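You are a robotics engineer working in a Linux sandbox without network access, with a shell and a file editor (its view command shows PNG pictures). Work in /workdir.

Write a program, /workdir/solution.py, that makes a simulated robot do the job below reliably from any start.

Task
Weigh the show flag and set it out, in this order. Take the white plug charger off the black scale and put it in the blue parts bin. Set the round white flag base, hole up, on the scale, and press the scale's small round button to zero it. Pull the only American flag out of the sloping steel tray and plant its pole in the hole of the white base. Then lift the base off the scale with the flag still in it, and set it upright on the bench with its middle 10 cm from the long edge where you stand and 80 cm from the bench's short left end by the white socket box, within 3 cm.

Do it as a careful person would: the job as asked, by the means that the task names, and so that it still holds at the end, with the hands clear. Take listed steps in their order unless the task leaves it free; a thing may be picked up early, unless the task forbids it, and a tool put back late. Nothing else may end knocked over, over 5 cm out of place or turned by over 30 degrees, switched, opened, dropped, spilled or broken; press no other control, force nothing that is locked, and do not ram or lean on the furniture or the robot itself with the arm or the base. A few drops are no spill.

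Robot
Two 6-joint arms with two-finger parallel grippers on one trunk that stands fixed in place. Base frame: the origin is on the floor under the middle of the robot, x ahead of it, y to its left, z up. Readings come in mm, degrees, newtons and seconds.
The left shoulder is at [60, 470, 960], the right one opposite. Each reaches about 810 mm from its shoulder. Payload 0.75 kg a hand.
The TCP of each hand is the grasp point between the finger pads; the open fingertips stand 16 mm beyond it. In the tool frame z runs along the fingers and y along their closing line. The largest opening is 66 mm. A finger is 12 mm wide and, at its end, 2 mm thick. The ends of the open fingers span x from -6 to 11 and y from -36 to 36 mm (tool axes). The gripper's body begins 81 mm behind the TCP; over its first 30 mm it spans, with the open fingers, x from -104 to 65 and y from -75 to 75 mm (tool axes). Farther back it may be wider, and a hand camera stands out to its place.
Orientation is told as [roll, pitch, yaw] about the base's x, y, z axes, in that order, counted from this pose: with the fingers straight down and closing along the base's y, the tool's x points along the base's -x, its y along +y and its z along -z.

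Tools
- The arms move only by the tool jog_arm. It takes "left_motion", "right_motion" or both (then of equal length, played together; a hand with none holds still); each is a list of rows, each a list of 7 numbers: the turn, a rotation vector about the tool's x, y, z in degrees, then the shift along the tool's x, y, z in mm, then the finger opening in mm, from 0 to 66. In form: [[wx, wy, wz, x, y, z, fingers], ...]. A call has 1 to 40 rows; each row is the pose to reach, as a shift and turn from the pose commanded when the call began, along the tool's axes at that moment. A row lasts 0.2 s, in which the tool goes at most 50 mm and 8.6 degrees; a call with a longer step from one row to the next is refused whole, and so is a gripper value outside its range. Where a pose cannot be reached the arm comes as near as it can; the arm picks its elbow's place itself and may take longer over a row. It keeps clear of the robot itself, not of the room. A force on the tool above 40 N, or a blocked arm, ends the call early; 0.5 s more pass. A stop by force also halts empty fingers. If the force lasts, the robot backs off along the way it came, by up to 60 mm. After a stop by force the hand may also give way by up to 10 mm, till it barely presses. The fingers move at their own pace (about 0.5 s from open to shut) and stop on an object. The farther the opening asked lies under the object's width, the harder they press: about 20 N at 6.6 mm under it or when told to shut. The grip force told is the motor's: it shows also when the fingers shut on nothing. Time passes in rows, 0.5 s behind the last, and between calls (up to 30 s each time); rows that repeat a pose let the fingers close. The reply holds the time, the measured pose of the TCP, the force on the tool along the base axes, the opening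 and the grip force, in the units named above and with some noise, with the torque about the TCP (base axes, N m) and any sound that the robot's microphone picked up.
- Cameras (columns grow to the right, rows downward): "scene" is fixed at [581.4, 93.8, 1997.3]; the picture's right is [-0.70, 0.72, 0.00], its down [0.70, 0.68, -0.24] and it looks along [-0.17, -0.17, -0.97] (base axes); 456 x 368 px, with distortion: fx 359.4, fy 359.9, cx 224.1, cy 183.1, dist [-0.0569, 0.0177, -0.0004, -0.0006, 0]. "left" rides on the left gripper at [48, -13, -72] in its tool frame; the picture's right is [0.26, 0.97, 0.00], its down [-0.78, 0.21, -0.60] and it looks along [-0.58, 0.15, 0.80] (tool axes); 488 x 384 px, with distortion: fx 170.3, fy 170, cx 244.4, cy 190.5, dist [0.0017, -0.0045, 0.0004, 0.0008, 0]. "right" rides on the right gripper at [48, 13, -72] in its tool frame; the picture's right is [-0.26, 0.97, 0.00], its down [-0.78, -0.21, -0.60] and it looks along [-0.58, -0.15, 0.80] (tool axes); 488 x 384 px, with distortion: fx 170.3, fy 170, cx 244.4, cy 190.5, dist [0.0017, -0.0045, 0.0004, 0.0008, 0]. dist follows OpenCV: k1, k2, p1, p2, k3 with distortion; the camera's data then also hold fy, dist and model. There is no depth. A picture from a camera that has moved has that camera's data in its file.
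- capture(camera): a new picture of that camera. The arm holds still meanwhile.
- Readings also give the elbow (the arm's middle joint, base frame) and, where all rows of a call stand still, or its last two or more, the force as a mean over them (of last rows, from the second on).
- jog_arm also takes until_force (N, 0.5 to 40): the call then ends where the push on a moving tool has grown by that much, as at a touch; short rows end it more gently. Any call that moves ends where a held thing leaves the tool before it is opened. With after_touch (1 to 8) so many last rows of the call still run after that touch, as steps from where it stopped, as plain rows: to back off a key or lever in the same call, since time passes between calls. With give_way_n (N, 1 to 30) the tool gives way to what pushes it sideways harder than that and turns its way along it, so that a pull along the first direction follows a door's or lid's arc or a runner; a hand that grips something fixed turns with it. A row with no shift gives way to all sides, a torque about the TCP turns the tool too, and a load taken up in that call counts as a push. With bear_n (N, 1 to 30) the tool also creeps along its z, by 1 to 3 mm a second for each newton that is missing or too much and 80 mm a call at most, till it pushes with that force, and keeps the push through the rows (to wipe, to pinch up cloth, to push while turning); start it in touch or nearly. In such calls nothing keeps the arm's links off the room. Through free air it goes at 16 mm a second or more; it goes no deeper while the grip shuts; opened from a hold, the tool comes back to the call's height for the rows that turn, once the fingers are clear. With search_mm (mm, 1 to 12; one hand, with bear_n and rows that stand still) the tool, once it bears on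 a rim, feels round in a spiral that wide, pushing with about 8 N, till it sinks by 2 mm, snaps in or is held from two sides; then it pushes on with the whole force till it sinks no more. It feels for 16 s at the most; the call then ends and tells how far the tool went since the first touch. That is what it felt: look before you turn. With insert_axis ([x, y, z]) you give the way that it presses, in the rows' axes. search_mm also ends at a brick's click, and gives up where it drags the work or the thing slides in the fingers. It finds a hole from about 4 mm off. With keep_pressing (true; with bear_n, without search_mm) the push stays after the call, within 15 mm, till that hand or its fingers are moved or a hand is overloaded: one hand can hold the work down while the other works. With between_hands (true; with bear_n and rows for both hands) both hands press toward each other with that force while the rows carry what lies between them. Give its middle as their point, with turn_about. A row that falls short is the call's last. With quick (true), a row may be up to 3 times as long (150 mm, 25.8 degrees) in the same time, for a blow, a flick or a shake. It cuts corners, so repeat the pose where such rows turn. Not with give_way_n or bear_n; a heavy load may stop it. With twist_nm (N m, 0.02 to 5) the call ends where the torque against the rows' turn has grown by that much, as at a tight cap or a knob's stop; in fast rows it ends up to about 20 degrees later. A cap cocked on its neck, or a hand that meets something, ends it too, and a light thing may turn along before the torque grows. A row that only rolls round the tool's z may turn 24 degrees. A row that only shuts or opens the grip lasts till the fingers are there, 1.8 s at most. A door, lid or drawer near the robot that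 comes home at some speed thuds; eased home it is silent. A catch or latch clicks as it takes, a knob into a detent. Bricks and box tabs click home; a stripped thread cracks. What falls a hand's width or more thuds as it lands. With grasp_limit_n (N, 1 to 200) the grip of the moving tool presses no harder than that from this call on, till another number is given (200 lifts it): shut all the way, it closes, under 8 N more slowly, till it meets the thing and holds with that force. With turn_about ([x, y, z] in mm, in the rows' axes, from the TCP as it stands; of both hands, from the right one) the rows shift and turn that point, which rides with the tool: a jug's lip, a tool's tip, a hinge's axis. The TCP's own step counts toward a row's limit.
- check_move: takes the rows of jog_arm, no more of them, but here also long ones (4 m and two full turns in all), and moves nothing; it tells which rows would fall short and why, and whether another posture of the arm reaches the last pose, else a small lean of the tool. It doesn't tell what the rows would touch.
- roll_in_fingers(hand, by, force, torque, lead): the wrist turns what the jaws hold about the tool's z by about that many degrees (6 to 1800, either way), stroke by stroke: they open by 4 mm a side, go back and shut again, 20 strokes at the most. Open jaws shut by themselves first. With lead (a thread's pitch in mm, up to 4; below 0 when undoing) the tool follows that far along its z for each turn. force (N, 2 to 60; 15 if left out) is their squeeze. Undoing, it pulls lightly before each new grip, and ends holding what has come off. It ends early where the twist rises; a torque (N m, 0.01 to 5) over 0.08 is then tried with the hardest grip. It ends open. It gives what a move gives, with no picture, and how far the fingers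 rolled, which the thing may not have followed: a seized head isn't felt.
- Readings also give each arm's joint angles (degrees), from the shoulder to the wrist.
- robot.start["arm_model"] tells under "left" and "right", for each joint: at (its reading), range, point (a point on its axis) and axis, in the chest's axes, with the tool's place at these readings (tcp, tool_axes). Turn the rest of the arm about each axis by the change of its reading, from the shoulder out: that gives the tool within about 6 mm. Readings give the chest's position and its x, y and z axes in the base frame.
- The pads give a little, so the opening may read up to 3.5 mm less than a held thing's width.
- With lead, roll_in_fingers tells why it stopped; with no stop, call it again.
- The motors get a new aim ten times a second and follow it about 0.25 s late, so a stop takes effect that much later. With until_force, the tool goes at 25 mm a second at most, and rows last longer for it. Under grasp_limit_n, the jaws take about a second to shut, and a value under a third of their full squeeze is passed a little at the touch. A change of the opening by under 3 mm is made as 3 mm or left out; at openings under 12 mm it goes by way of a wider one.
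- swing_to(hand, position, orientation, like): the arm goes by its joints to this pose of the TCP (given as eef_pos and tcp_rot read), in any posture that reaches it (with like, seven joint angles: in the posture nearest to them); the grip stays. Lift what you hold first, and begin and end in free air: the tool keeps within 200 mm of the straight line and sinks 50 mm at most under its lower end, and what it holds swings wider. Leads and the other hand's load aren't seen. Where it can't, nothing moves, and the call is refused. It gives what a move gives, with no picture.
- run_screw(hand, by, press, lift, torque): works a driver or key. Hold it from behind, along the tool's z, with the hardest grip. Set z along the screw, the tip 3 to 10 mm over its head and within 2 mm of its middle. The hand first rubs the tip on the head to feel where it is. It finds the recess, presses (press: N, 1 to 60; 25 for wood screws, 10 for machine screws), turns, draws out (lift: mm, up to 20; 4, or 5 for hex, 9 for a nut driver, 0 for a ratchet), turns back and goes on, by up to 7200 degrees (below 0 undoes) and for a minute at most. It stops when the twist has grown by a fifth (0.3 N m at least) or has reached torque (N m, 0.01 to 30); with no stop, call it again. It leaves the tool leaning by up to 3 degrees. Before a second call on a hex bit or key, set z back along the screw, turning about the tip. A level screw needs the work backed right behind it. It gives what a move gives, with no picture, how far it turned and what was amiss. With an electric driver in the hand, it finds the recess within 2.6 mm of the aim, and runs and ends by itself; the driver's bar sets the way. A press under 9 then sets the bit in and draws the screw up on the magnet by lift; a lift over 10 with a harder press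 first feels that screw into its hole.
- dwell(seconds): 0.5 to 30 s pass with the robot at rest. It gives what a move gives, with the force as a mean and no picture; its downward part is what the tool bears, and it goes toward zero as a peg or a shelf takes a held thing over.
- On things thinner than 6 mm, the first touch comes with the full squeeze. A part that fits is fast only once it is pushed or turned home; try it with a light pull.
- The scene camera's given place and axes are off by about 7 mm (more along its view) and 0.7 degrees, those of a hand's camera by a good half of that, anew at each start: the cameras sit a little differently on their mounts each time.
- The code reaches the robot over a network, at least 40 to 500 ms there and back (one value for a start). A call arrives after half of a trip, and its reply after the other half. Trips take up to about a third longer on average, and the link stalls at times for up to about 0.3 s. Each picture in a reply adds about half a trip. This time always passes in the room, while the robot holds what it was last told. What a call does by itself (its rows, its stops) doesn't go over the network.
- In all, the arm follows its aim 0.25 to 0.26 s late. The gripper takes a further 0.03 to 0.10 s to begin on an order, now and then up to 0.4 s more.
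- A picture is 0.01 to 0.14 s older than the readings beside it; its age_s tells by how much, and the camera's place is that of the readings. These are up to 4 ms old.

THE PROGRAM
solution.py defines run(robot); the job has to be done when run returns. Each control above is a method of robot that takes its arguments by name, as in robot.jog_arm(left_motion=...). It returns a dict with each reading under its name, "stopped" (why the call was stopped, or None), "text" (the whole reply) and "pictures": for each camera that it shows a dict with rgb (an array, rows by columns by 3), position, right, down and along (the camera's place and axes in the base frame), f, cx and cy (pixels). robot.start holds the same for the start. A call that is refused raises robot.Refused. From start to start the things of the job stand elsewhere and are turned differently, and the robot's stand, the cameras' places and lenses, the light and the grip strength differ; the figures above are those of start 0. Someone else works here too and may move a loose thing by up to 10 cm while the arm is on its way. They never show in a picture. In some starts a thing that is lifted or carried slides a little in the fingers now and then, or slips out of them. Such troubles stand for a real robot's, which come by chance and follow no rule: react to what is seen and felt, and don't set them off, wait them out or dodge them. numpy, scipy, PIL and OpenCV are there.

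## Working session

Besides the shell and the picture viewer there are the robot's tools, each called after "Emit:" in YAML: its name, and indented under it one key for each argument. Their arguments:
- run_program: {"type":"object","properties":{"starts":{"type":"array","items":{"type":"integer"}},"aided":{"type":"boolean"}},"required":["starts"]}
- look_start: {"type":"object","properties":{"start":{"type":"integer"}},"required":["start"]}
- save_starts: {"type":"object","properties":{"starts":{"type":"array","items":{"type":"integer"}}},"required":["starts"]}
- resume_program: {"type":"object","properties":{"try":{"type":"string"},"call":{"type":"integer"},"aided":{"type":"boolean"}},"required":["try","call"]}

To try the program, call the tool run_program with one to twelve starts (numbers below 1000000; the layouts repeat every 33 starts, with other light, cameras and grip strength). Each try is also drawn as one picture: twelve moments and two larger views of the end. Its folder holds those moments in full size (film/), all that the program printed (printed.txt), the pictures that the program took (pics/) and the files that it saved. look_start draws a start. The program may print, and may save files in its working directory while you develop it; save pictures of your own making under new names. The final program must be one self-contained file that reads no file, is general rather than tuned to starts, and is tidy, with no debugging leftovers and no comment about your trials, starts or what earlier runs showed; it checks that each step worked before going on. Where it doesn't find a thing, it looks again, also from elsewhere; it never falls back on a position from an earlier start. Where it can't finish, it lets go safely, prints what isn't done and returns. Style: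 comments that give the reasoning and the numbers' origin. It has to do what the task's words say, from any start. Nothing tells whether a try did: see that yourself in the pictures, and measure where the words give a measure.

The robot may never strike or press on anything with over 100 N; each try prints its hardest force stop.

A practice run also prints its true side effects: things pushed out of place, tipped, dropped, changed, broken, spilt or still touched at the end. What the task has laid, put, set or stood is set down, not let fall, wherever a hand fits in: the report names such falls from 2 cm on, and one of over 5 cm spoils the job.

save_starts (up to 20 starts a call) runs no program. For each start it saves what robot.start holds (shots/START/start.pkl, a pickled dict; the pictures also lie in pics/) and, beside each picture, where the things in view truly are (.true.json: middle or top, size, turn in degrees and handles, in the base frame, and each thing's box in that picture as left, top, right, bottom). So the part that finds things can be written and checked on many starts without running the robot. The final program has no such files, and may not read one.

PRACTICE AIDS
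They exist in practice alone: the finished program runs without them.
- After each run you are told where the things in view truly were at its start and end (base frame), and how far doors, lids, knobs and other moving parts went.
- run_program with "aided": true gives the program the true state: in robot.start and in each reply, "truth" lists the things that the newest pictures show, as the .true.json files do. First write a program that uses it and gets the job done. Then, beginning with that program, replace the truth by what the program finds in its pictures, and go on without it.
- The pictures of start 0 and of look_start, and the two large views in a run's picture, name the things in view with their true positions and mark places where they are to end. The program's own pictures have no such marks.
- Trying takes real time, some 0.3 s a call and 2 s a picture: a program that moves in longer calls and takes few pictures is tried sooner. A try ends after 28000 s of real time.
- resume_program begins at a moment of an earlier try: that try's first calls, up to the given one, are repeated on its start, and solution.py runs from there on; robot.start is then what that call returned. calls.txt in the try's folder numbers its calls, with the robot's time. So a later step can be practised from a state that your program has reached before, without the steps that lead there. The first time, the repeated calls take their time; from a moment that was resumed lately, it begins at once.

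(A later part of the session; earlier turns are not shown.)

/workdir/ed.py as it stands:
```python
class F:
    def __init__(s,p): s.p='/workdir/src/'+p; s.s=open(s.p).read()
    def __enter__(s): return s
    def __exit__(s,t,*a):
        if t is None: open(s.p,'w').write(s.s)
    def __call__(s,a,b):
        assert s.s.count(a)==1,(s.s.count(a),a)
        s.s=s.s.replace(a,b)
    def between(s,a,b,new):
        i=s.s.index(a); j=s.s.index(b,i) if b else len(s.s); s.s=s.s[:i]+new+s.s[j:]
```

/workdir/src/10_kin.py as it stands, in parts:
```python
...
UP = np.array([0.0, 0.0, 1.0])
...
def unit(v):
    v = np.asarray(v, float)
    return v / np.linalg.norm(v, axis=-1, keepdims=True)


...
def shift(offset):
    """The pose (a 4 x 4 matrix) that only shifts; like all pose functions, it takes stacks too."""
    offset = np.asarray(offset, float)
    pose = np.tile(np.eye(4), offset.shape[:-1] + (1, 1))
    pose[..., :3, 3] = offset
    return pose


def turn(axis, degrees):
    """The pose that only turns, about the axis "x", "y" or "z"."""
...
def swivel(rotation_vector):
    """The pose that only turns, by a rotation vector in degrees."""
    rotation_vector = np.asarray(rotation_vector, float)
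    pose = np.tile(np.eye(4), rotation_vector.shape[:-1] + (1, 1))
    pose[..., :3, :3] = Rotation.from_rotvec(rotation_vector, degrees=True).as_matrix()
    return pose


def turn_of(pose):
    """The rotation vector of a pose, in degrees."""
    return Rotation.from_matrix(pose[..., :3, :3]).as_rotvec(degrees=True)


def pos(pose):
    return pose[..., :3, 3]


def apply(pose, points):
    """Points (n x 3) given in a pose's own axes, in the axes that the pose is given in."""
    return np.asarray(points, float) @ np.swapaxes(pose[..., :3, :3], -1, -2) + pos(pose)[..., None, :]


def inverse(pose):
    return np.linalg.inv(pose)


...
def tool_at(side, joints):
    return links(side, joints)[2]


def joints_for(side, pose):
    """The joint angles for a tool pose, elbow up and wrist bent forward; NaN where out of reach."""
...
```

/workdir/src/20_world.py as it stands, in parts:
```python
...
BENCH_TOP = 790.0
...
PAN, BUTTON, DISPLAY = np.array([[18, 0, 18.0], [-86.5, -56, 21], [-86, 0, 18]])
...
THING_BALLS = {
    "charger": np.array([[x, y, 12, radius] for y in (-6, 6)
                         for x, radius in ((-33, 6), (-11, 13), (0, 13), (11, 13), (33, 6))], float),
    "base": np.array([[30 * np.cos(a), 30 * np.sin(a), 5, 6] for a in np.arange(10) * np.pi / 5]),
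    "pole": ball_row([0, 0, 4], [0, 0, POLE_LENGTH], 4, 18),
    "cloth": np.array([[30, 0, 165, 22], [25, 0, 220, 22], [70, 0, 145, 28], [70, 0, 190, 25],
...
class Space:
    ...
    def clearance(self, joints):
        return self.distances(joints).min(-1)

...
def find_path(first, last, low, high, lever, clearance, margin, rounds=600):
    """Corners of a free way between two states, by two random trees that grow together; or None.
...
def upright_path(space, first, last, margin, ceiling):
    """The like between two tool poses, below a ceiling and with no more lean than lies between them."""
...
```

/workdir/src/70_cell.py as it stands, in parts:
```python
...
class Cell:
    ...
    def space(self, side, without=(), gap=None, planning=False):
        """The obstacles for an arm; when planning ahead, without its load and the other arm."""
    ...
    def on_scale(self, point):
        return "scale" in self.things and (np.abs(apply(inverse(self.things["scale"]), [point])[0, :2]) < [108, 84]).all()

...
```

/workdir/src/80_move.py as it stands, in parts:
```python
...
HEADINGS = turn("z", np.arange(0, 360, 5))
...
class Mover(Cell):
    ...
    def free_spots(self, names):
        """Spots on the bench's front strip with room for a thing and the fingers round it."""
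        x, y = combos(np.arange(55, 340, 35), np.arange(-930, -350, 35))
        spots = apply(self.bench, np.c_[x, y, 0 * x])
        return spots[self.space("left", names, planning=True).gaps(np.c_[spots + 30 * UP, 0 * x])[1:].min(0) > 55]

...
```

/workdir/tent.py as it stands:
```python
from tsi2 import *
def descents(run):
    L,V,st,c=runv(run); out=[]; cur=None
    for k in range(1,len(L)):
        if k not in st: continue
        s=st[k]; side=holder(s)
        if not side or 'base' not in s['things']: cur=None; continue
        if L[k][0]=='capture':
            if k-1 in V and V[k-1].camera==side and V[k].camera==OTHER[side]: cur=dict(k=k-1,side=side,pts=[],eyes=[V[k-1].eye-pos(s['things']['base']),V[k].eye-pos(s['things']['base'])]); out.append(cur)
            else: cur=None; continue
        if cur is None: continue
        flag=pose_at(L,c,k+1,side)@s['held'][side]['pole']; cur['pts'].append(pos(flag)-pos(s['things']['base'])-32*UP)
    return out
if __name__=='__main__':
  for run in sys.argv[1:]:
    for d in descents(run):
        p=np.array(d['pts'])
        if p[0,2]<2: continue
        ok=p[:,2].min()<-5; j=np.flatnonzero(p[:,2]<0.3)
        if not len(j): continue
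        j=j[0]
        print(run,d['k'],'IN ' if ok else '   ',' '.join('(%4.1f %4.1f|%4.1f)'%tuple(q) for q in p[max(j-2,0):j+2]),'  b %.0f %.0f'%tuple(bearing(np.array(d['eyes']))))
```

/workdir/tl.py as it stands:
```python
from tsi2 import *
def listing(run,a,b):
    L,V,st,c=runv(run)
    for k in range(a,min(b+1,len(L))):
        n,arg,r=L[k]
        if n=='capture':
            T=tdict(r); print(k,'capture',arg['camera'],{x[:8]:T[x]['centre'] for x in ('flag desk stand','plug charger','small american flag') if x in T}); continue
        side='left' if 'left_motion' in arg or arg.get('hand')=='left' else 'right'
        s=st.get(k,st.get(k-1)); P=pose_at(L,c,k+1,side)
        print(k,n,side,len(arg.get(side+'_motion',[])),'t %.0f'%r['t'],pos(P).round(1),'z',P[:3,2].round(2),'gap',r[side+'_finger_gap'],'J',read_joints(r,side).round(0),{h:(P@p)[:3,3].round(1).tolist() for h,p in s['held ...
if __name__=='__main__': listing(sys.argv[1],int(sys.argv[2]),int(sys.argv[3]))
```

Emit:
run_program:
  starts: [8,17,19,21,22,24]
  aided: true

```text
start 8: the program ran to its end; ended at 483 s after 210 calls; force stops 0; side effects: none; picture: runs/030_start8/film.png
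truly, at the start (base frame, mm): plug charger middle [537.0, 120.0, 820.0], turned 90.0 degrees; parts bin middle [441.0, 298.0, 822.0], turned 130.0 degrees; flag desk stand middle [502.0, -87.0, 806.0], turned 104.0 degrees; kitchen scale pan top [565.0, 100.0, 808.0], turned -90.0 degrees; kitchen scale tare button middle [461.0, 45.0, 809.0], slid to -0.0 (shut 0.0, open 2.0); small american flag middle [539.0, -380.0, 1082.0], turned -57.0 degrees; white stand's hole top [502.0, -87.0, 797.0], turned 104.0 degrees; demo bench top [710.0, 60.0, 790.0], turned 90.0 degrees; flag cloth middle [500.0, -428.0, 1110.0], its own corners [[541.0, -386.0, 1093.0], [463.0, -461.0, 1035.0], [428.0, -397.0, 1094.0], [540.0, -410.0, 1191.0]], 41% lying open; locating pin middle [524.0, -518.0, 951.0], turned 90.0 degrees; locating pin middle [524.0, -534.0, 947.0], turned 90.0 degrees; locating pin middle [524.0, -550.0, 943.0], turned 90.0 degrees; locating pin middle [524.0, -566.0, 939.0], turned 90.0 degrees; degreaser spray middle [410.0, 650.0, 925.0], turned -70.0 degrees; sponge bowl middle [410.0, 475.0, 815.0], turned 90.0 degrees; nut middle [442.0, 328.0, 798.0], turned -140.0 degrees
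truly, at the end (base frame, mm): plug charger middle [430.0, 308.0, 810.0], turned 116.0 degrees; parts bin middle [438.0, 298.0, 822.0], turned 131.0 degrees; flag desk stand middle [432.0, -53.0, 806.0], turned 85.0 degrees; kitchen scale pan top [565.0, 100.0, 808.0], turned -90.0 degrees; kitchen scale tare button middle [461.0, 45.0, 809.0], slid to -0.0 (shut 0.0, open 2.0); small american flag middle [436.0, -58.0, 937.0], turned 35.0 degrees; white stand's hole top [432.0, -53.0, 797.0], turned 85.0 degrees; demo bench top [710.0, 60.0, 790.0], turned 90.0 degrees; sponge bowl middle [410.0, 475.0, 815.0], turned 90.0 degrees
truly, parts that move: kitchen scale tare button slides from 0 (shut) to 2 (open) mm: -0 at the start, -0 to 2 on the way, -0 at the end; degreaser spray trigger turns from 0 (shut) to 20 (open) degrees: -0 at the start, -0 to -0 on the way, -0 at the end; turntable plate turns from 0 (shut) to 360 (open) degrees: 0.3 at the start, 0.3 to 0.3 on the way, 0.3 at the end
== [63] survey
white 1742
== [87] charger_to_bin
== [108] base_to_scale
   [116] heard: click
zero 0.9018431
== [121] zero_scale
 pull 0 pull 8 pull 19 pull 23   foot 1 -0.6   foot 1 2.0
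   sight base [-0.99 -0.09] foot [1.66 0.62] rise -2.3 hi 0.7 dist 157 cross 97  1.4 -1.3/0.4>0.4
   sight base [0.05 0.88] foot [-0.25 -0.3 ] rise -2.1 hi 0.5 dist 156 cross 98  1.3 0.6/-3.2>-10.5  -0.4 -1.6/-20.6>-24.8
   deep 1 [array([-0.9 , -0.97, 25.17]), array([-1.22,  0.08, 25.48])]
== [180] plant_flag
goal miss [-3.2   2.04  0.  ]
== [207] set_out
The job is done.
calls 210 pics 56 cpu 13

start 17: the program ran to its end; ended at 248 s after 93 calls; force stops 2, the hardest at 40 N; side effects: none; picture: runs/030_start17/film.png
truly, at the start (base frame, mm): plug charger middle [598.0, 70.0, 820.0], turned 90.0 degrees; parts bin middle [455.0, 221.0, 822.0], turned 103.0 degrees; flag desk stand middle [617.0, -126.0, 806.0], turned -108.0 degrees; kitchen scale pan top [626.0, 50.0, 808.0], turned -90.0 degrees; kitchen scale tare button middle [522.0, -5.0, 809.0], slid to -0.0 (shut 0.0, open 2.0); small american flag middle [589.0, -430.0, 1082.0], turned -57.0 degrees; white stand's hole top [617.0, -126.0, 797.0], turned -108.0 degrees; demo bench top [760.0, 10.0, 790.0], turned 90.0 degrees; degreaser spray trigger middle [447.0, 634.0, 1015.0], turned to -0.0 degrees (shut 0.0, open 20.0); degreaser spray middle [460.0, 600.0, 925.0], turned -70.0 degrees; sponge bowl middle [460.0, 425.0, 815.0], turned 90.0 degrees; washer middle [426.0, 237.0, 795.0], turned -167.0 degrees
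truly, at the end (base frame, mm): plug charger middle [439.0, -88.0, 802.0], turned 102.0 degrees; parts bin middle [455.0, 221.0, 822.0], turned 103.0 degrees; flag desk stand middle [617.0, -126.0, 806.0], turned -108.0 degrees; kitchen scale pan top [626.0, 50.0, 808.0], turned -90.0 degrees; kitchen scale tare button middle [522.0, -5.0, 809.0], slid to -0.0 (shut 0.0, open 2.0); small american flag middle [589.0, -430.0, 1082.0], turned -57.0 degrees; white stand's hole top [617.0, -126.0, 797.0], turned -108.0 degrees; demo bench top [760.0, 10.0, 790.0], turned 90.0 degrees; flag cloth middle [550.0, -478.0, 1110.0], its own corners [[591.0, -436.0, 1093.0], [513.0, -511.0, 1035.0], [478.0, -447.0, 1094.0], [590.0, -460.0, 1191.0]], 41% lying open
truly, parts that move: kitchen scale tare button slides from 0 (shut) to 2 (open) mm: -0 at the start, -0 to -0 on the way, -0 at the end; degreaser spray trigger turns from 0 (shut) to 20 (open) degrees: -0 at the start, -0 to -0 on the way, -0 at the end; turntable plate turns from 0 (shut) to 360 (open) degrees: 0.3 at the start, 0.3 to 0.3 on the way, 0.3 at the end
== [60] survey
Setback: the left arm has no straight way to [598.  69. 846.].
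Setback: the left arm has no straight way to [598.  68. 847.].
Setback: the left arm has no straight way to [598.  68. 848.].
Setback: the left arm has no straight way to [598.  68. 849.].
Setback: the left arm has no straight way to [598.  68. 849.].
Setback: the left arm has no straight way to [599.  68. 850.].
   [81] STOP stopped in row 4 (left hand): the force on the tool passed its limit at 40 N (the readings are from after the 
   [83] STOP stopped in row 12 (left hand): the force on the tool passed its limit at 40 N (the readings are from after the
Not done: putting the charger into the bin; setting the base on the scale; zeroing the scale; planting the flag in the base; setting the base with the flag at its place on the bench.
calls 93 pics 32 cpu 12

start 19: the program ran to its end; ended at 534 s after 225 calls; force stops 0; side effects: none; picture: runs/030_start19/film.png
truly, at the start (base frame, mm): plug charger middle [480.0, 150.0, 820.0], turned 90.0 degrees; parts bin middle [436.0, 314.0, 822.0], turned -93.0 degrees; flag desk stand middle [553.0, -33.0, 806.0], turned -142.0 degrees; kitchen scale pan top [508.0, 130.0, 808.0], turned -90.0 degrees; kitchen scale tare button middle [404.0, 75.0, 809.0], slid to -0.0 (shut 0.0, open 2.0); small american flag middle [539.0, -380.0, 1082.0], turned -57.0 degrees; white stand's hole top [553.0, -33.0, 797.0], turned -142.0 degrees; demo bench top [710.0, 60.0, 790.0], turned 90.0 degrees; flag cloth middle [500.0, -428.0, 1110.0], its own corners [[541.0, -386.0, 1093.0], [463.0, -461.0, 1035.0], [428.0, -397.0, 1094.0], [540.0, -410.0, 1191.0]], 41% lying open; locating pin middle [524.0, -518.0, 951.0], turned 90.0 degrees; locating pin middle [524.0, -534.0, 947.0], turned 90.0 degrees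; locating pin middle [524.0, -550.0, 943.0], turned 90.0 degrees; locating pin middle [524.0, -566.0, 939.0], turned 90.0 degrees; degreaser spray middle [410.0, 650.0, 925.0], turned -70.0 degrees; locating pin middle [524.0, -582.0, 934.0], turned 90.0 degrees; sponge bowl middle [410.0, 475.0, 815.0], turned 90.0 degrees
truly, at the end (base frame, mm): plug charger middle [437.0, 320.0, 815.0], turned 96.0 degrees; parts bin middle [436.0, 314.0, 822.0], turned -93.0 degrees; flag desk stand middle [435.0, -59.0, 806.0], turned -100.0 degrees; kitchen scale pan top [508.0, 130.0, 808.0], turned -90.0 degrees; kitchen scale tare button middle [404.0, 75.0, 809.0], slid to -0.0 (shut 0.0, open 2.0); small american flag middle [440.0, -56.0, 937.0], turned 42.0 degrees; white stand's hole top [435.0, -59.0, 797.0], turned -100.0 degrees; demo bench top [710.0, 60.0, 790.0], turned 90.0 degrees; sponge bowl middle [410.0, 475.0, 815.0], turned 90.0 degrees
truly, parts that move: kitchen scale tare button slides from 0 (shut) to 2 (open) mm: -0 at the start, -0 to 2 on the way, -0 at the end; degreaser spray trigger turns from 0 (shut) to 20 (open) degrees: -0 at the start, -0 to -0 on the way, -0 at the end; turntable plate turns from 0 (shut) to 360 (open) degrees: 0.3 at the start, 0.3 to 0.3 on the way, 0.3 at the end
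== [64] survey
white 2193
== [84] charger_to_bin
   look_for base
== [105] base_to_scale
   [112] heard: click
zero 0.9200216
== [117] zero_scale
 pull -0 pull 7 pull 14 pull 21 pull 29   foot 1 -0.0   foot 1 -3.5
   sight base [-1.1   0.52] foot [0.05 0.07] rise -0.2 hi 0.8 dist 172 cross 100  -0.2 0.2/0.9>0.9
   sight base [0.25 1.53] foot [-0.15 -0.19] rise -0.3 hi 0.3 dist 171 cross 100  -0.9 0.5/0.9>0.7
   sight base [-0.07 -0.62] foot [-0.26  0.37] rise 0.1 hi 0.4 dist 172 cross 99  1.0 0.1/1.0>0.7
   sight base [-0.33  1.23] foot [ 0.13 -0.17] rise -0.5 hi 0.6 dist 171 cross 99  -2.1 1.0/2.5>1.6
   sight base [-0.22 -0.01] foot [0.16 0.17] rise 0.6 hi 0.5 dist 171 cross 101  0.4 0.7/-1.8>-7.3  0.3 1.0/-20.9>-23.4  0.7 2.0/-21.0>-23.2
   deep 1 [array([-0.18, -1.83, 24.51]), array([ 2.2 , -1.71, 21.93])]
== [199] plant_flag
goal miss [-1.07 -1.83  0.  ]
== [223] set_out
The job is done.
calls 225 pics 63 cpu 13

start 21: the program ran to its end; ended at 213 s after 84 calls; force stops 0; side effects: charger is still touched; picture: runs/030_start21/film.png
truly, at the start (base frame, mm): plug charger middle [527.0, 20.0, 820.0], turned 90.0 degrees; parts bin middle [460.0, 199.0, 822.0], turned 116.0 degrees; flag desk stand middle [448.0, -218.0, 806.0], turned -17.0 degrees; kitchen scale pan top [555.0, 0.0, 808.0], turned -90.0 degrees; kitchen scale tare button middle [451.0, -55.0, 809.0], slid to -0.0 (shut 0.0, open 2.0); small american flag middle [539.0, -480.0, 1082.0], turned -57.0 degrees; white stand's hole top [448.0, -218.0, 797.0], turned -17.0 degrees; demo bench top [710.0, -40.0, 790.0], turned 90.0 degrees; degreaser spray trigger middle [397.0, 584.0, 1015.0], turned to -0.0 degrees (shut 0.0, open 20.0); degreaser spray middle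 [410.0, 550.0, 925.0], turned -70.0 degrees; sponge bowl middle [410.0, 375.0, 815.0], turned 90.0 degrees; flag cloth middle [500.0, -528.0, 1110.0], its own corners [[541.0, -486.0, 1093.0], [463.0, -561.0, 1035.0], [428.0, -497.0, 1094.0], [540.0, -510.0, 1191.0]], 41% lying open; display turntable plug middle [605.0, 579.0, 880.0], turned 0.0 degrees
truly, at the end (base frame, mm): plug charger middle [528.0, 19.0, 852.0], turned 90.0 degrees; parts bin middle [460.0, 199.0, 822.0], turned 116.0 degrees; flag desk stand middle [448.0, -218.0, 806.0], turned -17.0 degrees; kitchen scale pan top [555.0, 0.0, 808.0], turned -90.0 degrees; kitchen scale tare button middle [451.0, -55.0, 809.0], slid to -0.0 (shut 0.0, open 2.0); small american flag middle [539.0, -480.0, 1082.0], turned -57.0 degrees; white stand's hole top [448.0, -218.0, 797.0], turned -17.0 degrees; demo bench top [710.0, -40.0, 790.0], turned 90.0 degrees; kitchen scale middle [537.0, 0.0, 799.0], turned -90.0 degrees; locating pin middle [752.0, -39.0, 845.0], turned 90.0 degrees; pin block middle [770.0, -30.0, 803.0], turned 90.0 degrees; hex key middle [780.0, 80.0, 792.0], turned 170.0 degrees; flag cloth middle [500.0, -528.0, 1110.0], its own corners [[541.0, -486.0, 1093.0], [463.0, -561.0, 1035.0], [428.0, -497.0, 1094.0], [540.0, -510.0, 1191.0]], 41% lying open; flag desk stand middle [770.0, -250.0, 806.0], turned 90.0 degrees; turntable plate middle [699.0, 349.0, 832.0], turned to 0.3 degrees (shut 0.0, open 360.0); display turntable middle [713.0, 349.0, 809.0], turned 89.0 degrees
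truly, parts that move: kitchen scale tare button slides from 0 (shut) to 2 (open) mm: -0 at the start, -0 to -0 on the way, -0 at the end; degreaser spray trigger turns from 0 (shut) to 20 (open) degrees: -0 at the start, -0 to -0 on the way, -0 at the end; turntable plate turns from 0 (shut) to 360 (open) degrees: 0.3 at the start, 0.3 to 0.3 on the way, 0.3 at the end
== [60] survey
Setback: the left arm has no straight way to [529.   2. 850.].
Setback: the left arm has no straight way to [529.   2. 851.].
Setback: the left arm has no straight way to [529.   2. 852.].
Setback: the left arm has no straight way to [529.   2. 853.].
Setback: the left arm has no straight way to [529.   2. 854.].
Setback: the left arm has no straight way to [529.   2. 854.].
Setback: the left arm cannot set the charger down there.
Setback: the left arm cannot set the charger down there.
Setback: the left arm cannot set the charger down there.
Setback: the left arm cannot set the charger down there.
Setback: the left arm cannot set the charger down there.
Setback: the left arm cannot set the charger down there.
Not done: putting the charger into the bin; setting the base on the scale; zeroing the scale; planting the flag in the base; setting the base with the flag at its place on the bench; letting go and taking the hands clear.
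calls 84 pics 32 cpu 10

start 22: the program ran to its end; ended at 500 s after 224 calls; force stops 0; side effects: none; picture: runs/030_start22/film.png
truly, at the start (base frame, mm): plug charger middle [486.0, 170.0, 820.0], turned 90.0 degrees; parts bin middle [454.0, 336.0, 822.0], turned 168.0 degrees; flag desk stand middle [548.0, -63.0, 806.0], turned -101.0 degrees; kitchen scale pan top [514.0, 150.0, 808.0], turned -90.0 degrees; kitchen scale tare button middle [410.0, 95.0, 809.0], slid to -0.0 (shut 0.0, open 2.0); small american flag middle [589.0, -330.0, 1082.0], turned -57.0 degrees; white stand's hole top [548.0, -63.0, 797.0], turned -101.0 degrees; demo bench top [760.0, 110.0, 790.0], turned 90.0 degrees; flag cloth middle [550.0, -378.0, 1110.0], its own corners [[591.0, -336.0, 1093.0], [513.0, -411.0, 1035.0], [478.0, -347.0, 1094.0], [590.0, -360.0, 1191.0]], 41% lying open; locating pin middle [574.0, -468.0, 951.0], turned 90.0 degrees; locating pin middle [574.0, -484.0, 947.0], turned 90.0 degrees; locating pin middle [607.0, -404.0, 968.0], turned 90.0 degrees; degreaser spray middle [460.0, 700.0, 925.0], turned -70.0 degrees; sponge bowl middle [460.0, 525.0, 815.0], turned 90.0 degrees; washer middle [427.0, 316.0, 795.0], turned -102.0 degrees; bolt middle [469.0, 333.0, 803.0], turned -102.0 degrees
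truly, at the end (base frame, mm): plug charger middle [440.0, 333.0, 811.0], turned 168.0 degrees; parts bin middle [454.0, 336.0, 822.0], turned 168.0 degrees; flag desk stand middle [490.0, -4.0, 806.0], turned -86.0 degrees; kitchen scale pan top [514.0, 150.0, 808.0], turned -90.0 degrees; kitchen scale tare button middle [410.0, 95.0, 809.0], slid to -0.0 (shut 0.0, open 2.0); small american flag middle [489.0, -8.0, 937.0], turned 9.0 degrees; white stand's hole top [490.0, -4.0, 797.0], turned -86.0 degrees; demo bench top [760.0, 110.0, 790.0], turned 90.0 degrees; degreaser spray middle [460.0, 700.0, 925.0], turned -70.0 degrees
truly, parts that move: kitchen scale tare button slides from 0 (shut) to 2 (open) mm: -0 at the start, -0 to 2 on the way, -0 at the end; degreaser spray trigger turns from 0 (shut) to 20 (open) degrees: -0 at the start, -0 to -0 on the way, -0 at the end; turntable plate turns from 0 (shut) to 360 (open) degrees: 0.3 at the start, 0.3 to 0.3 on the way, 0.3 at the end
== [64] survey
white 1690
== [86] charger_to_bin
   look_for base
== [110] base_to_scale
   [117] heard: click
zero 0.86552364
== [122] zero_scale
 pull -0! pull 2 pull 6 pull 10! pull 13!! pull 13 pull 23! pull 23 pull 29   foot 1 -0.5   foot 1 0.5
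   sight base [-0.27  1.74] foot [1.02 1.16] rise -0.9 hi 0.2 dist 182 cross 89  0.8 -0.4/1.6>1.6
   sight base [-0.73 -0.26] foot [ 0.21 -0.42] rise -0.5 hi 0.4 dist 182 cross 89  0.2 0.8/0.7>0.5
   sight base [-0.04 -0.23] foot [-0.87 -0.34] rise 0.8 hi 0.6 dist 182 cross 89  -0.5 -0.2/-2.3>-7.4  0.4 -0.0/-11.4>-11.7  0.6 1.0/-11.5>-11.7  0.4 1.1/-13.9>-14.7  1.8 1.6/-16.6>-22.6
   deep 1 [array([ 0.26, -0.17, 23.2 ]), array([ 0.28, -0.75, 21.85])]
== [201] plant_flag
goal miss [5.55 3.28 0.  ]
== [222] set_out
The job is done.
calls 224 pics 59 cpu 13

start 24: the program ran to its end; ended at 504 s after 316 calls; force stops 0; side effects: none; picture: runs/030_start24/film.png
truly, at the start (base frame, mm): plug charger middle [537.0, 20.0, 820.0], turned 90.0 degrees; parts bin middle [508.0, 184.0, 822.0], turned 93.0 degrees; flag desk stand middle [637.0, -223.0, 806.0], turned 19.0 degrees; kitchen scale pan top [565.0, 0.0, 808.0], turned -90.0 degrees; small american flag middle [539.0, -480.0, 1082.0], turned -57.0 degrees; white stand's hole top [637.0, -223.0, 797.0], turned 19.0 degrees; demo bench top [710.0, -40.0, 790.0], turned 90.0 degrees; degreaser spray trigger middle [397.0, 584.0, 1015.0], turned to -0.0 degrees (shut 0.0, open 20.0); degreaser spray middle [410.0, 550.0, 925.0], turned -70.0 degrees; sponge bowl middle [410.0, 375.0, 815.0], turned 90.0 degrees; flag cloth middle [500.0, -528.0, 1110.0], its own corners [[541.0, -486.0, 1093.0], [463.0, -561.0, 1035.0], [428.0, -497.0, 1094.0], [540.0, -510.0, 1191.0]], 41% lying open; display turntable plug middle [605.0, 579.0, 880.0], turned 0.0 degrees
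truly, at the end (base frame, mm): plug charger middle [509.0, 196.0, 815.0], turned 89.0 degrees; parts bin middle [507.0, 185.0, 822.0], turned 93.0 degrees; flag desk stand middle [435.0, -149.0, 806.0], turned 16.0 degrees; kitchen scale pan top [565.0, 0.0, 808.0], turned -90.0 degrees; kitchen scale tare button middle [461.0, -55.0, 809.0], slid to -0.0 (shut 0.0, open 2.0); small american flag middle [432.0, -155.0, 937.0], turned 3.0 degrees; white stand's hole top [435.0, -149.0, 797.0], turned 16.0 degrees; demo bench top [710.0, -40.0, 790.0], turned 90.0 degrees; degreaser spray middle [410.0, 550.0, 925.0], turned -70.0 degrees; flag cloth middle [435.0, -202.0, 969.0], its own corners [[436.0, -155.0, 949.0], [447.0, -251.0, 895.0], [367.0, -223.0, 936.0], [433.0, -161.0, 1051.0]], 48% lying open
truly, parts that move: degreaser spray trigger turns from 0 (shut) to 20 (open) degrees: -0 at the start, -0 to -0 on the way, -0 at the end; kitchen scale tare button slides from 0 (shut) to 2 (open) mm: -0 at the start, -0 to 2 on the way, -0 at the end; turntable plate turns from 0 (shut) to 360 (open) degrees: 0.3 at the start, 0.3 to 0.3 on the way, 0.3 at the end
== [61] survey
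white 2027
== [81] charger_to_bin
== [103] base_to_scale
   [113] heard: click
zero 0.9533388
== [118] zero_scale
 pull 0 pull 7 pull 15 pull 23 pull 30   foot 1 1.0   foot 1 1.5
   sight base [-0.57 -3.7 ] foot [2.86 0.24] rise -1.4 hi -0.2 dist 180 cross 95  0.6 0.0/-0.2>-0.2
   sight base [ 0.04 -0.42] foot [0.19 0.19] rise -0.6 hi 0.0 dist 181 cross 99  0.6 -1.5/-0.8>-0.8
   sight base [2.33 0.99] foot [-0.55 -0.23] rise 0.1 hi -0.2 dist 180 cross 98  0.5 -0.4/-3.3>-3.3
   sight base [0.16 0.28] foot [ 0.14 -0.13] rise 0.4 hi 0.0 dist 180 cross 97  0.3 1.8/1.9>1.6
   sight base [ 0.06 -0.11] foot [-0.17  0.07] rise 0.6 hi -0.2 dist 180 cross 97  -0.5 1.0/0.4>0.3
   sight base [1.37 1.43] foot [-0.18  0.04] rise -0.2 hi 0.1 dist 179 cross 97  0.8 1.3/0.2>0.2
   sight base [2.13 0.07] foot [0.26 0.23] rise -0.4 hi -0.2 dist 179 cross 96  0.1 0.5/-0.1>-0.1
   sight base [ 0.36 -0.08] foot [ 0.23 -0.22] rise -0.2 hi 0.1 dist 179 cross 96  0.7 2.9/2.1>1.9
   sight base [0.02 0.36] foot [-0.45  0.43] rise -0.0 hi -0.0 dist 179 cross 95  2.0 0.1/-0.5>-0.5   look_for base

   sight base [ 1.13 -4.07] foot [ 0.28 -0.48] rise 0.8 hi 0.1 dist 160 cross 97  0.3 -1.0/0.3>0.3
   sight base [0.51 0.42] foot [ 0.12 -0.13] rise 0.3 hi -1.4 dist 160 cross 98  0.1 -0.3/0.8>0.6
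   sight base [0.91 0.85] foot [-0.02 -0.41] rise -0.8 hi -0.3 dist 160 cross 98  0.2 0.9/0.4>-0.0
   sight base [-0.08  0.32] foot [-0.09  0.63] rise 0.1 hi -0.6 dist 160 cross 97  1.7 3.3/4.4>3.4
   sight base [-0.11  0.08] foot [-0.16 -0.05] rise 0.2 hi -0.3 dist 160 cross 97  1.2 1.8/13.3>12.4
   sight base [-0.01 -0.02] foot [0.08 0.26] rise -0.5 hi -0.5 dist 160 cross 98  -0.4 0.8/-0.4>-0.4
   sight base [-0.11 -1.07] foot [ 0.04 -0.3 ] rise -0.0 hi -0.1 dist 161 cross 98  0.4 1.1/-3.9>-6.5  0.3 -0.5/-16.3>-22.8
   deep 1 [array([ 1.27,  1.51, 22.7 ]), array([ 0.27, -0.81, 20.47])]
== [295] plant_flag
goal miss [0.39 5.89 0.  ]
== [314] set_out
The job is done.
calls 316 pics 85 cpu 15
```

```bash
cd /workdir && export OMP_NUM_THREADS=1 && python - <<'E'
from ed import F
with F('20_world.py') as r:
    r.between("def upright_path(",None,'''def upright_path(space, first, last, margin, ceiling):
    """The like between two tool poses, below a ceiling and with no more lean than lies between them."""
    lean = Rotation.align_vectors([UP], [first[:3, :3] @ last[2, :3]])[0].as_rotvec(degrees=True)
    heading = shift(-pos(first)) @ first
    swing = turn_of(last @ inverse(swivel(lean) @ heading))[2]

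    def joints(states):     # x, y, z, the turn about the vertical, and the share of the lean
        return joints_for(space.side, shift(states[:, :3]) @ turn("z", states[:, 3]) @ swivel(states[:, 4:] * lean) @ heading)

    low, high = np.array([200, -900, BENCH_TOP, -120, 0]), np.array([850, 900, ceiling, 120, 1])
    corners = find_path(np.r_[pos(first), 0, 0], np.r_[pos(last), swing, 1], low, high,
                        np.array([1, 1, 1, 4, 1 + 4 * np.linalg.norm(lean)]),
                        lambda states: space.clearance(joints(states)), margin)
    if corners is None:
        return None
    return [joints(np.linspace(a, b, 60)) for a, b in zip(corners, corners[1:])]


''')
with F('70_cell.py') as r:
    r.between("        lean = np.degrees(np.cross(arm.pose","        start = tool_at(side, np.clip","")
with F('90_job.py') as r:
    r("""                poses = (shift(self.free_spots(held))[:, None] @ HEADINGS[::3]).reshape(-1, 4, 4)
""","""                spots = self.free_spots(held)
                if not any(self.on_scale(pos(pose)) for name, pose in self.things.items() if name in THING_BALLS):
                    spots = np.vstack([spots, apply(self.things["scale"], [PAN])])
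                poses = (shift(spots)[:, None] @ HEADINGS[::3]).reshape(-1, 4, 4)
""")
E
python - <<'E'
from S import *
print(Rotation.align_vectors([UP],[UP])[0].as_rotvec(degrees=True), Rotation.align_vectors([UP],[unit([.3,.1,.9])])[0].as_rotvec(degrees=True))
import scipy; print(scipy.__version__)
E
python tent.py 030_start24 | cut -c1-170; python tl.py 030_start24 238 275 | cut -c1-190
```

```text
[0. 0. 0.] [  6.12 -18.37   0.  ]
1.16.1
030_start24 150     ( 0.1 -0.7| 3.4) (-0.8  0.7| 0.8) ( 0.6  0.0|-0.2) ( 0.8 -0.1|-0.2)   b -171 94
030_start24 159     ( 0.1 -1.7| 8.9) (-2.0 -0.9| 2.4) ( 0.6 -1.5|-0.8) ( 1.2  0.3|-0.8)   b -167 94
030_start24 166     ( 0.9 -2.9| 6.2) ( 0.6 -1.3| 2.1) ( 0.4 -0.6|-0.6) ( 0.5 -0.4|-3.3)   b -167 95
030_start24 194     (-2.8 -2.9| 9.2) (-2.1 -0.4| 1.3) ( 0.8  1.3| 0.2) ( 1.6  1.4| 0.2)   b -168 95
030_start24 201     (-1.8 -3.2| 9.3) ( 0.2 -1.4| 3.4) ( 0.1  0.5|-0.1) ( 2.5  2.0|-0.1)   b -167 96
030_start24 216     ( 0.6  1.4| 5.2) ( 1.9  0.8| 2.4) ( 2.0  0.1|-0.5) ( 2.4  1.7|-0.5)   b -169 96
030_start24 232     ( 0.1 -0.5| 7.8) (-0.0 -1.2| 2.5) ( 0.3 -1.0| 0.3) ( 0.7 -0.7| 0.3)   b -168 95
030_start24 247     ( 0.4 -1.9| 3.2) ( 0.2  0.9| 0.4) ( 1.0  1.8|-0.0) (-0.5 -0.3|13.1)   b -166 96
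030_start24 271     (-0.9 -0.1| 3.8) (-1.0  1.0| 1.6) (-0.4  0.8|-0.4) (-0.3  0.9|-0.4)   b -166 96
030_start24 279 IN  (-0.6 -0.9| 9.3) (-0.8 -1.3| 2.7) ( 0.5 -0.7|-0.4) ( 0.1  0.6|-2.2)   b -167 96
238 jog_arm right 3 t 408 [559.3   7.  904. ] z [ 0.79  0.24 -0.56] gap 3.2 J [ 52.  49.  61. -60.  33.  74.] {'pole': [567.0, 8.8, 848.7]}
239 jog_arm right 1 t 409 [559.8   6.9 905.3] z [ 0.79  0.24 -0.56] gap 3.2 J [ 52.  49.  61. -61.  33.  75.] {'pole': [567.8, 8.7, 850.0]}
240 capture right {'flag des': [570.0, 5.0, 824.0], 'plug cha': [509.0, 196.0, 815.0], 'small am': [568.0, 1.0, 988.0]}
241 capture left {'flag des': [570.0, 5.0, 824.0], 'plug cha': [509.0, 196.0, 815.0], 'small am': [568.0, 1.0, 988.0]}
242 jog_arm right 2 t 410 [559.    8.1 897.8] z [ 0.79  0.24 -0.57] gap 3.2 J [ 52.  49.  61. -60.  33.  75.] {'pole': [566.5, 10.0, 842.8]}
243 jog_arm right 2 t 411 [559.9   9.1 895.8] z [ 0.79  0.24 -0.56] gap 3.2 J [ 52.  50.  61. -62.  32.  77.] {'pole': [567.9, 11.3, 840.8]}
244 jog_arm right 2 t 412 [560.3   9.8 895.5] z [ 0.79  0.25 -0.56] gap 3.2 J [ 52.  50.  61. -62.  32.  77.] {'pole': [568.6, 12.3, 840.6]}
245 jog_arm right 3 t 413 [559.6   8.3 905.7] z [ 0.79  0.25 -0.56] gap 3.2 J [ 52.  49.  60. -60.  33.  74.] {'pole': [567.4, 10.5, 850.7]}
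246 jog_arm right 1 t 414 [559.6   7.9 906. ] z [ 0.79  0.24 -0.56] gap 3.2 J [ 52.  49.  60. -59.  33.  74.] {'pole': [567.3, 9.8, 851.0]}
247 capture right {'flag des': [571.0, 6.0, 824.0], 'plug cha': [509.0, 196.0, 815.0], 'small am': [568.0, 2.0, 989.0]}
248 capture left {'flag des': [571.0, 6.0, 824.0], 'plug cha': [509.0, 196.0, 815.0], 'small am': [568.0, 2.0, 989.0]}
249 jog_arm right 2 t 415 [561.3   8.7 898.9] z [ 0.79  0.25 -0.56] gap 3.2 J [ 52.  50.  60. -61.  32.  75.] {'pole': [569.1, 10.5, 843.2]}
250 jog_arm right 2 t 416 [561.2  10.9 896.1] z [ 0.79  0.25 -0.56] gap 3.2 J [ 52.  50.  60. -61.  32.  76.] {'pole': [568.9, 13.3, 840.4]}
251 jog_arm right 2 t 417 [561.8  11.5 895.7] z [ 0.79  0.26 -0.56] gap 3.2 J [ 52.  50.  60. -62.  32.  77.] {'pole': [569.7, 14.2, 840.0]}
252 jog_arm right 4 t 418 [560.4  10.  908.8] z [ 0.79  0.25 -0.56] gap 3.2 J [ 52.  49.  60. -59.  33.  74.] {'pole': [568.2, 12.1, 853.1]}
253 jog_arm right 1 t 419 [560.5   9.8 909.2] z [ 0.79  0.25 -0.56] gap 3.2 J [ 52.  49.  60. -59.  33.  74.] {'pole': [568.3, 11.9, 853.5]}
254 capture right {'flag des': [571.0, 6.0, 824.0], 'plug cha': [509.0, 196.0, 815.0], 'small am': [569.0, 2.0, 993.0]}
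255 capture left {'flag des': [571.0, 6.0, 824.0], 'plug cha': [509.0, 196.0, 815.0], 'small am': [569.0, 2.0, 993.0]}
256 jog_arm right 2 t 420 [560.5   9.6 905.1] z [ 0.79  0.24 -0.56] gap 3.2 J [ 52.  49.  59. -59.  34.  73.] {'pole': [568.3, 11.3, 849.4]}
257 jog_arm right 2 t 421 [561.5  11.  902.5] z [ 0.79  0.24 -0.56] gap 3.2 J [ 53.  50.  59. -60.  34.  73.] {'pole': [569.4, 12.7, 846.8]}
258 jog_arm right 2 t 422 [560.6  13.  899. ] z [ 0.79  0.24 -0.56] gap 3.2 J [ 53.  50.  58. -60.  34.  74.] {'pole': [568.5, 14.7, 843.4]}
259 jog_arm right 2 t 423 [561.3  13.9 899.7] z [ 0.79  0.25 -0.56] gap 3.2 J [ 53.  50.  58. -60.  33.  74.] {'pole': [569.2, 16.2, 844.1]}
260 jog_arm right 2 t 424 [562.2  13.6 900. ] z [ 0.79  0.25 -0.56] gap 3.2 J [ 53.  50.  58. -60.  33.  75.] {'pole': [570.3, 16.0, 844.4]}
261 jog_arm right 2 t 425 [561.7  12.2 899.1] z [ 0.79  0.24 -0.56] gap 3.2 J [ 52.  50.  58. -60.  33.  73.] {'pole': [569.7, 13.9, 843.4]}
262 jog_arm right 3 t 426 [561.2  11.5 908.2] z [ 0.79  0.24 -0.56] gap 3.2 J [ 52.  50.  59. -59.  34.  72.] {'pole': [569.2, 13.0, 852.5]}
263 jog_arm right 1 t 427 [561.3  11.3 908.4] z [ 0.79  0.24 -0.56] gap 3.2 J [ 52.  49.  59. -59.  34.  72.] {'pole': [569.3, 12.8, 852.7]}
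264 capture right {'flag des': [571.0, 6.0, 824.0], 'plug cha': [509.0, 196.0, 815.0], 'small am': [569.0, 6.0, 992.0]}
265 capture left {'flag des': [571.0, 6.0, 824.0], 'plug cha': [509.0, 196.0, 815.0], 'small am': [569.0, 6.0, 992.0]}
266 jog_arm right 3 t 428 [560.6  12.8 908.7] z [ 0.79  0.26 -0.55] gap 3.2 J [ 52.  49.  60. -60.  32.  74.] {'pole': [568.5, 15.7, 853.3]}
267 jog_arm right 2 t 429 [561.7  12.1 908.7] z [ 0.79  0.26 -0.55] gap 3.2 J [ 52.  49.  60. -60.  32.  73.] {'pole': [569.7, 14.6, 853.3]}
268 jog_arm right 2 t 430 [561.3  11.7 907.8] z [ 0.79  0.26 -0.56] gap 3.2 J [ 52.  49.  60. -59.  32.  73.] {'pole': [569.2, 14.5, 852.4]}
269 jog_arm right 2 t 431 [561.2  10.5 906.5] z [ 0.79  0.26 -0.56] gap 3.2 J [ 52.  49.  60. -59.  32.  73.] {'pole': [568.8, 13.0, 851.0]}
270 jog_arm right 1 t 432 [560.7   9.4 904.4] z [ 0.78  0.26 -0.56] gap 3.2 J [ 52.  49.  60. -59.  32.  73.] {'pole': [568.1, 11.7, 848.9]}
271 capture right {'flag des': [571.0, 6.0, 824.0], 'plug cha': [509.0, 196.0, 815.0], 'small am': [569.0, 3.0, 988.0]}
272 capture left {'flag des': [571.0, 6.0, 824.0], 'plug cha': [509.0, 196.0, 815.0], 'small am': [569.0, 3.0, 988.0]}
273 jog_arm right 2 t 433 [560.3  10.2 899.8] z [ 0.78  0.26 -0.57] gap 3.2 J [ 52.  49.  60. -59.  32.  73.] {'pole': [567.6, 12.7, 843.8]}
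274 jog_arm right 2 t 434 [559.9  11.1 897.6] z [ 0.79  0.26 -0.56] gap 3.2 J [ 52.  50.  60. -60.  32.  75.] {'pole': [567.5, 13.8, 841.6]}
275 jog_arm right 2 t 435 [560.2  10.8 895.6] z [ 0.79  0.26 -0.56] gap 3.2 J [ 52.  50.  61. -62.  31.  76.] {'pole': [568.1, 13.6, 839.6]}
```

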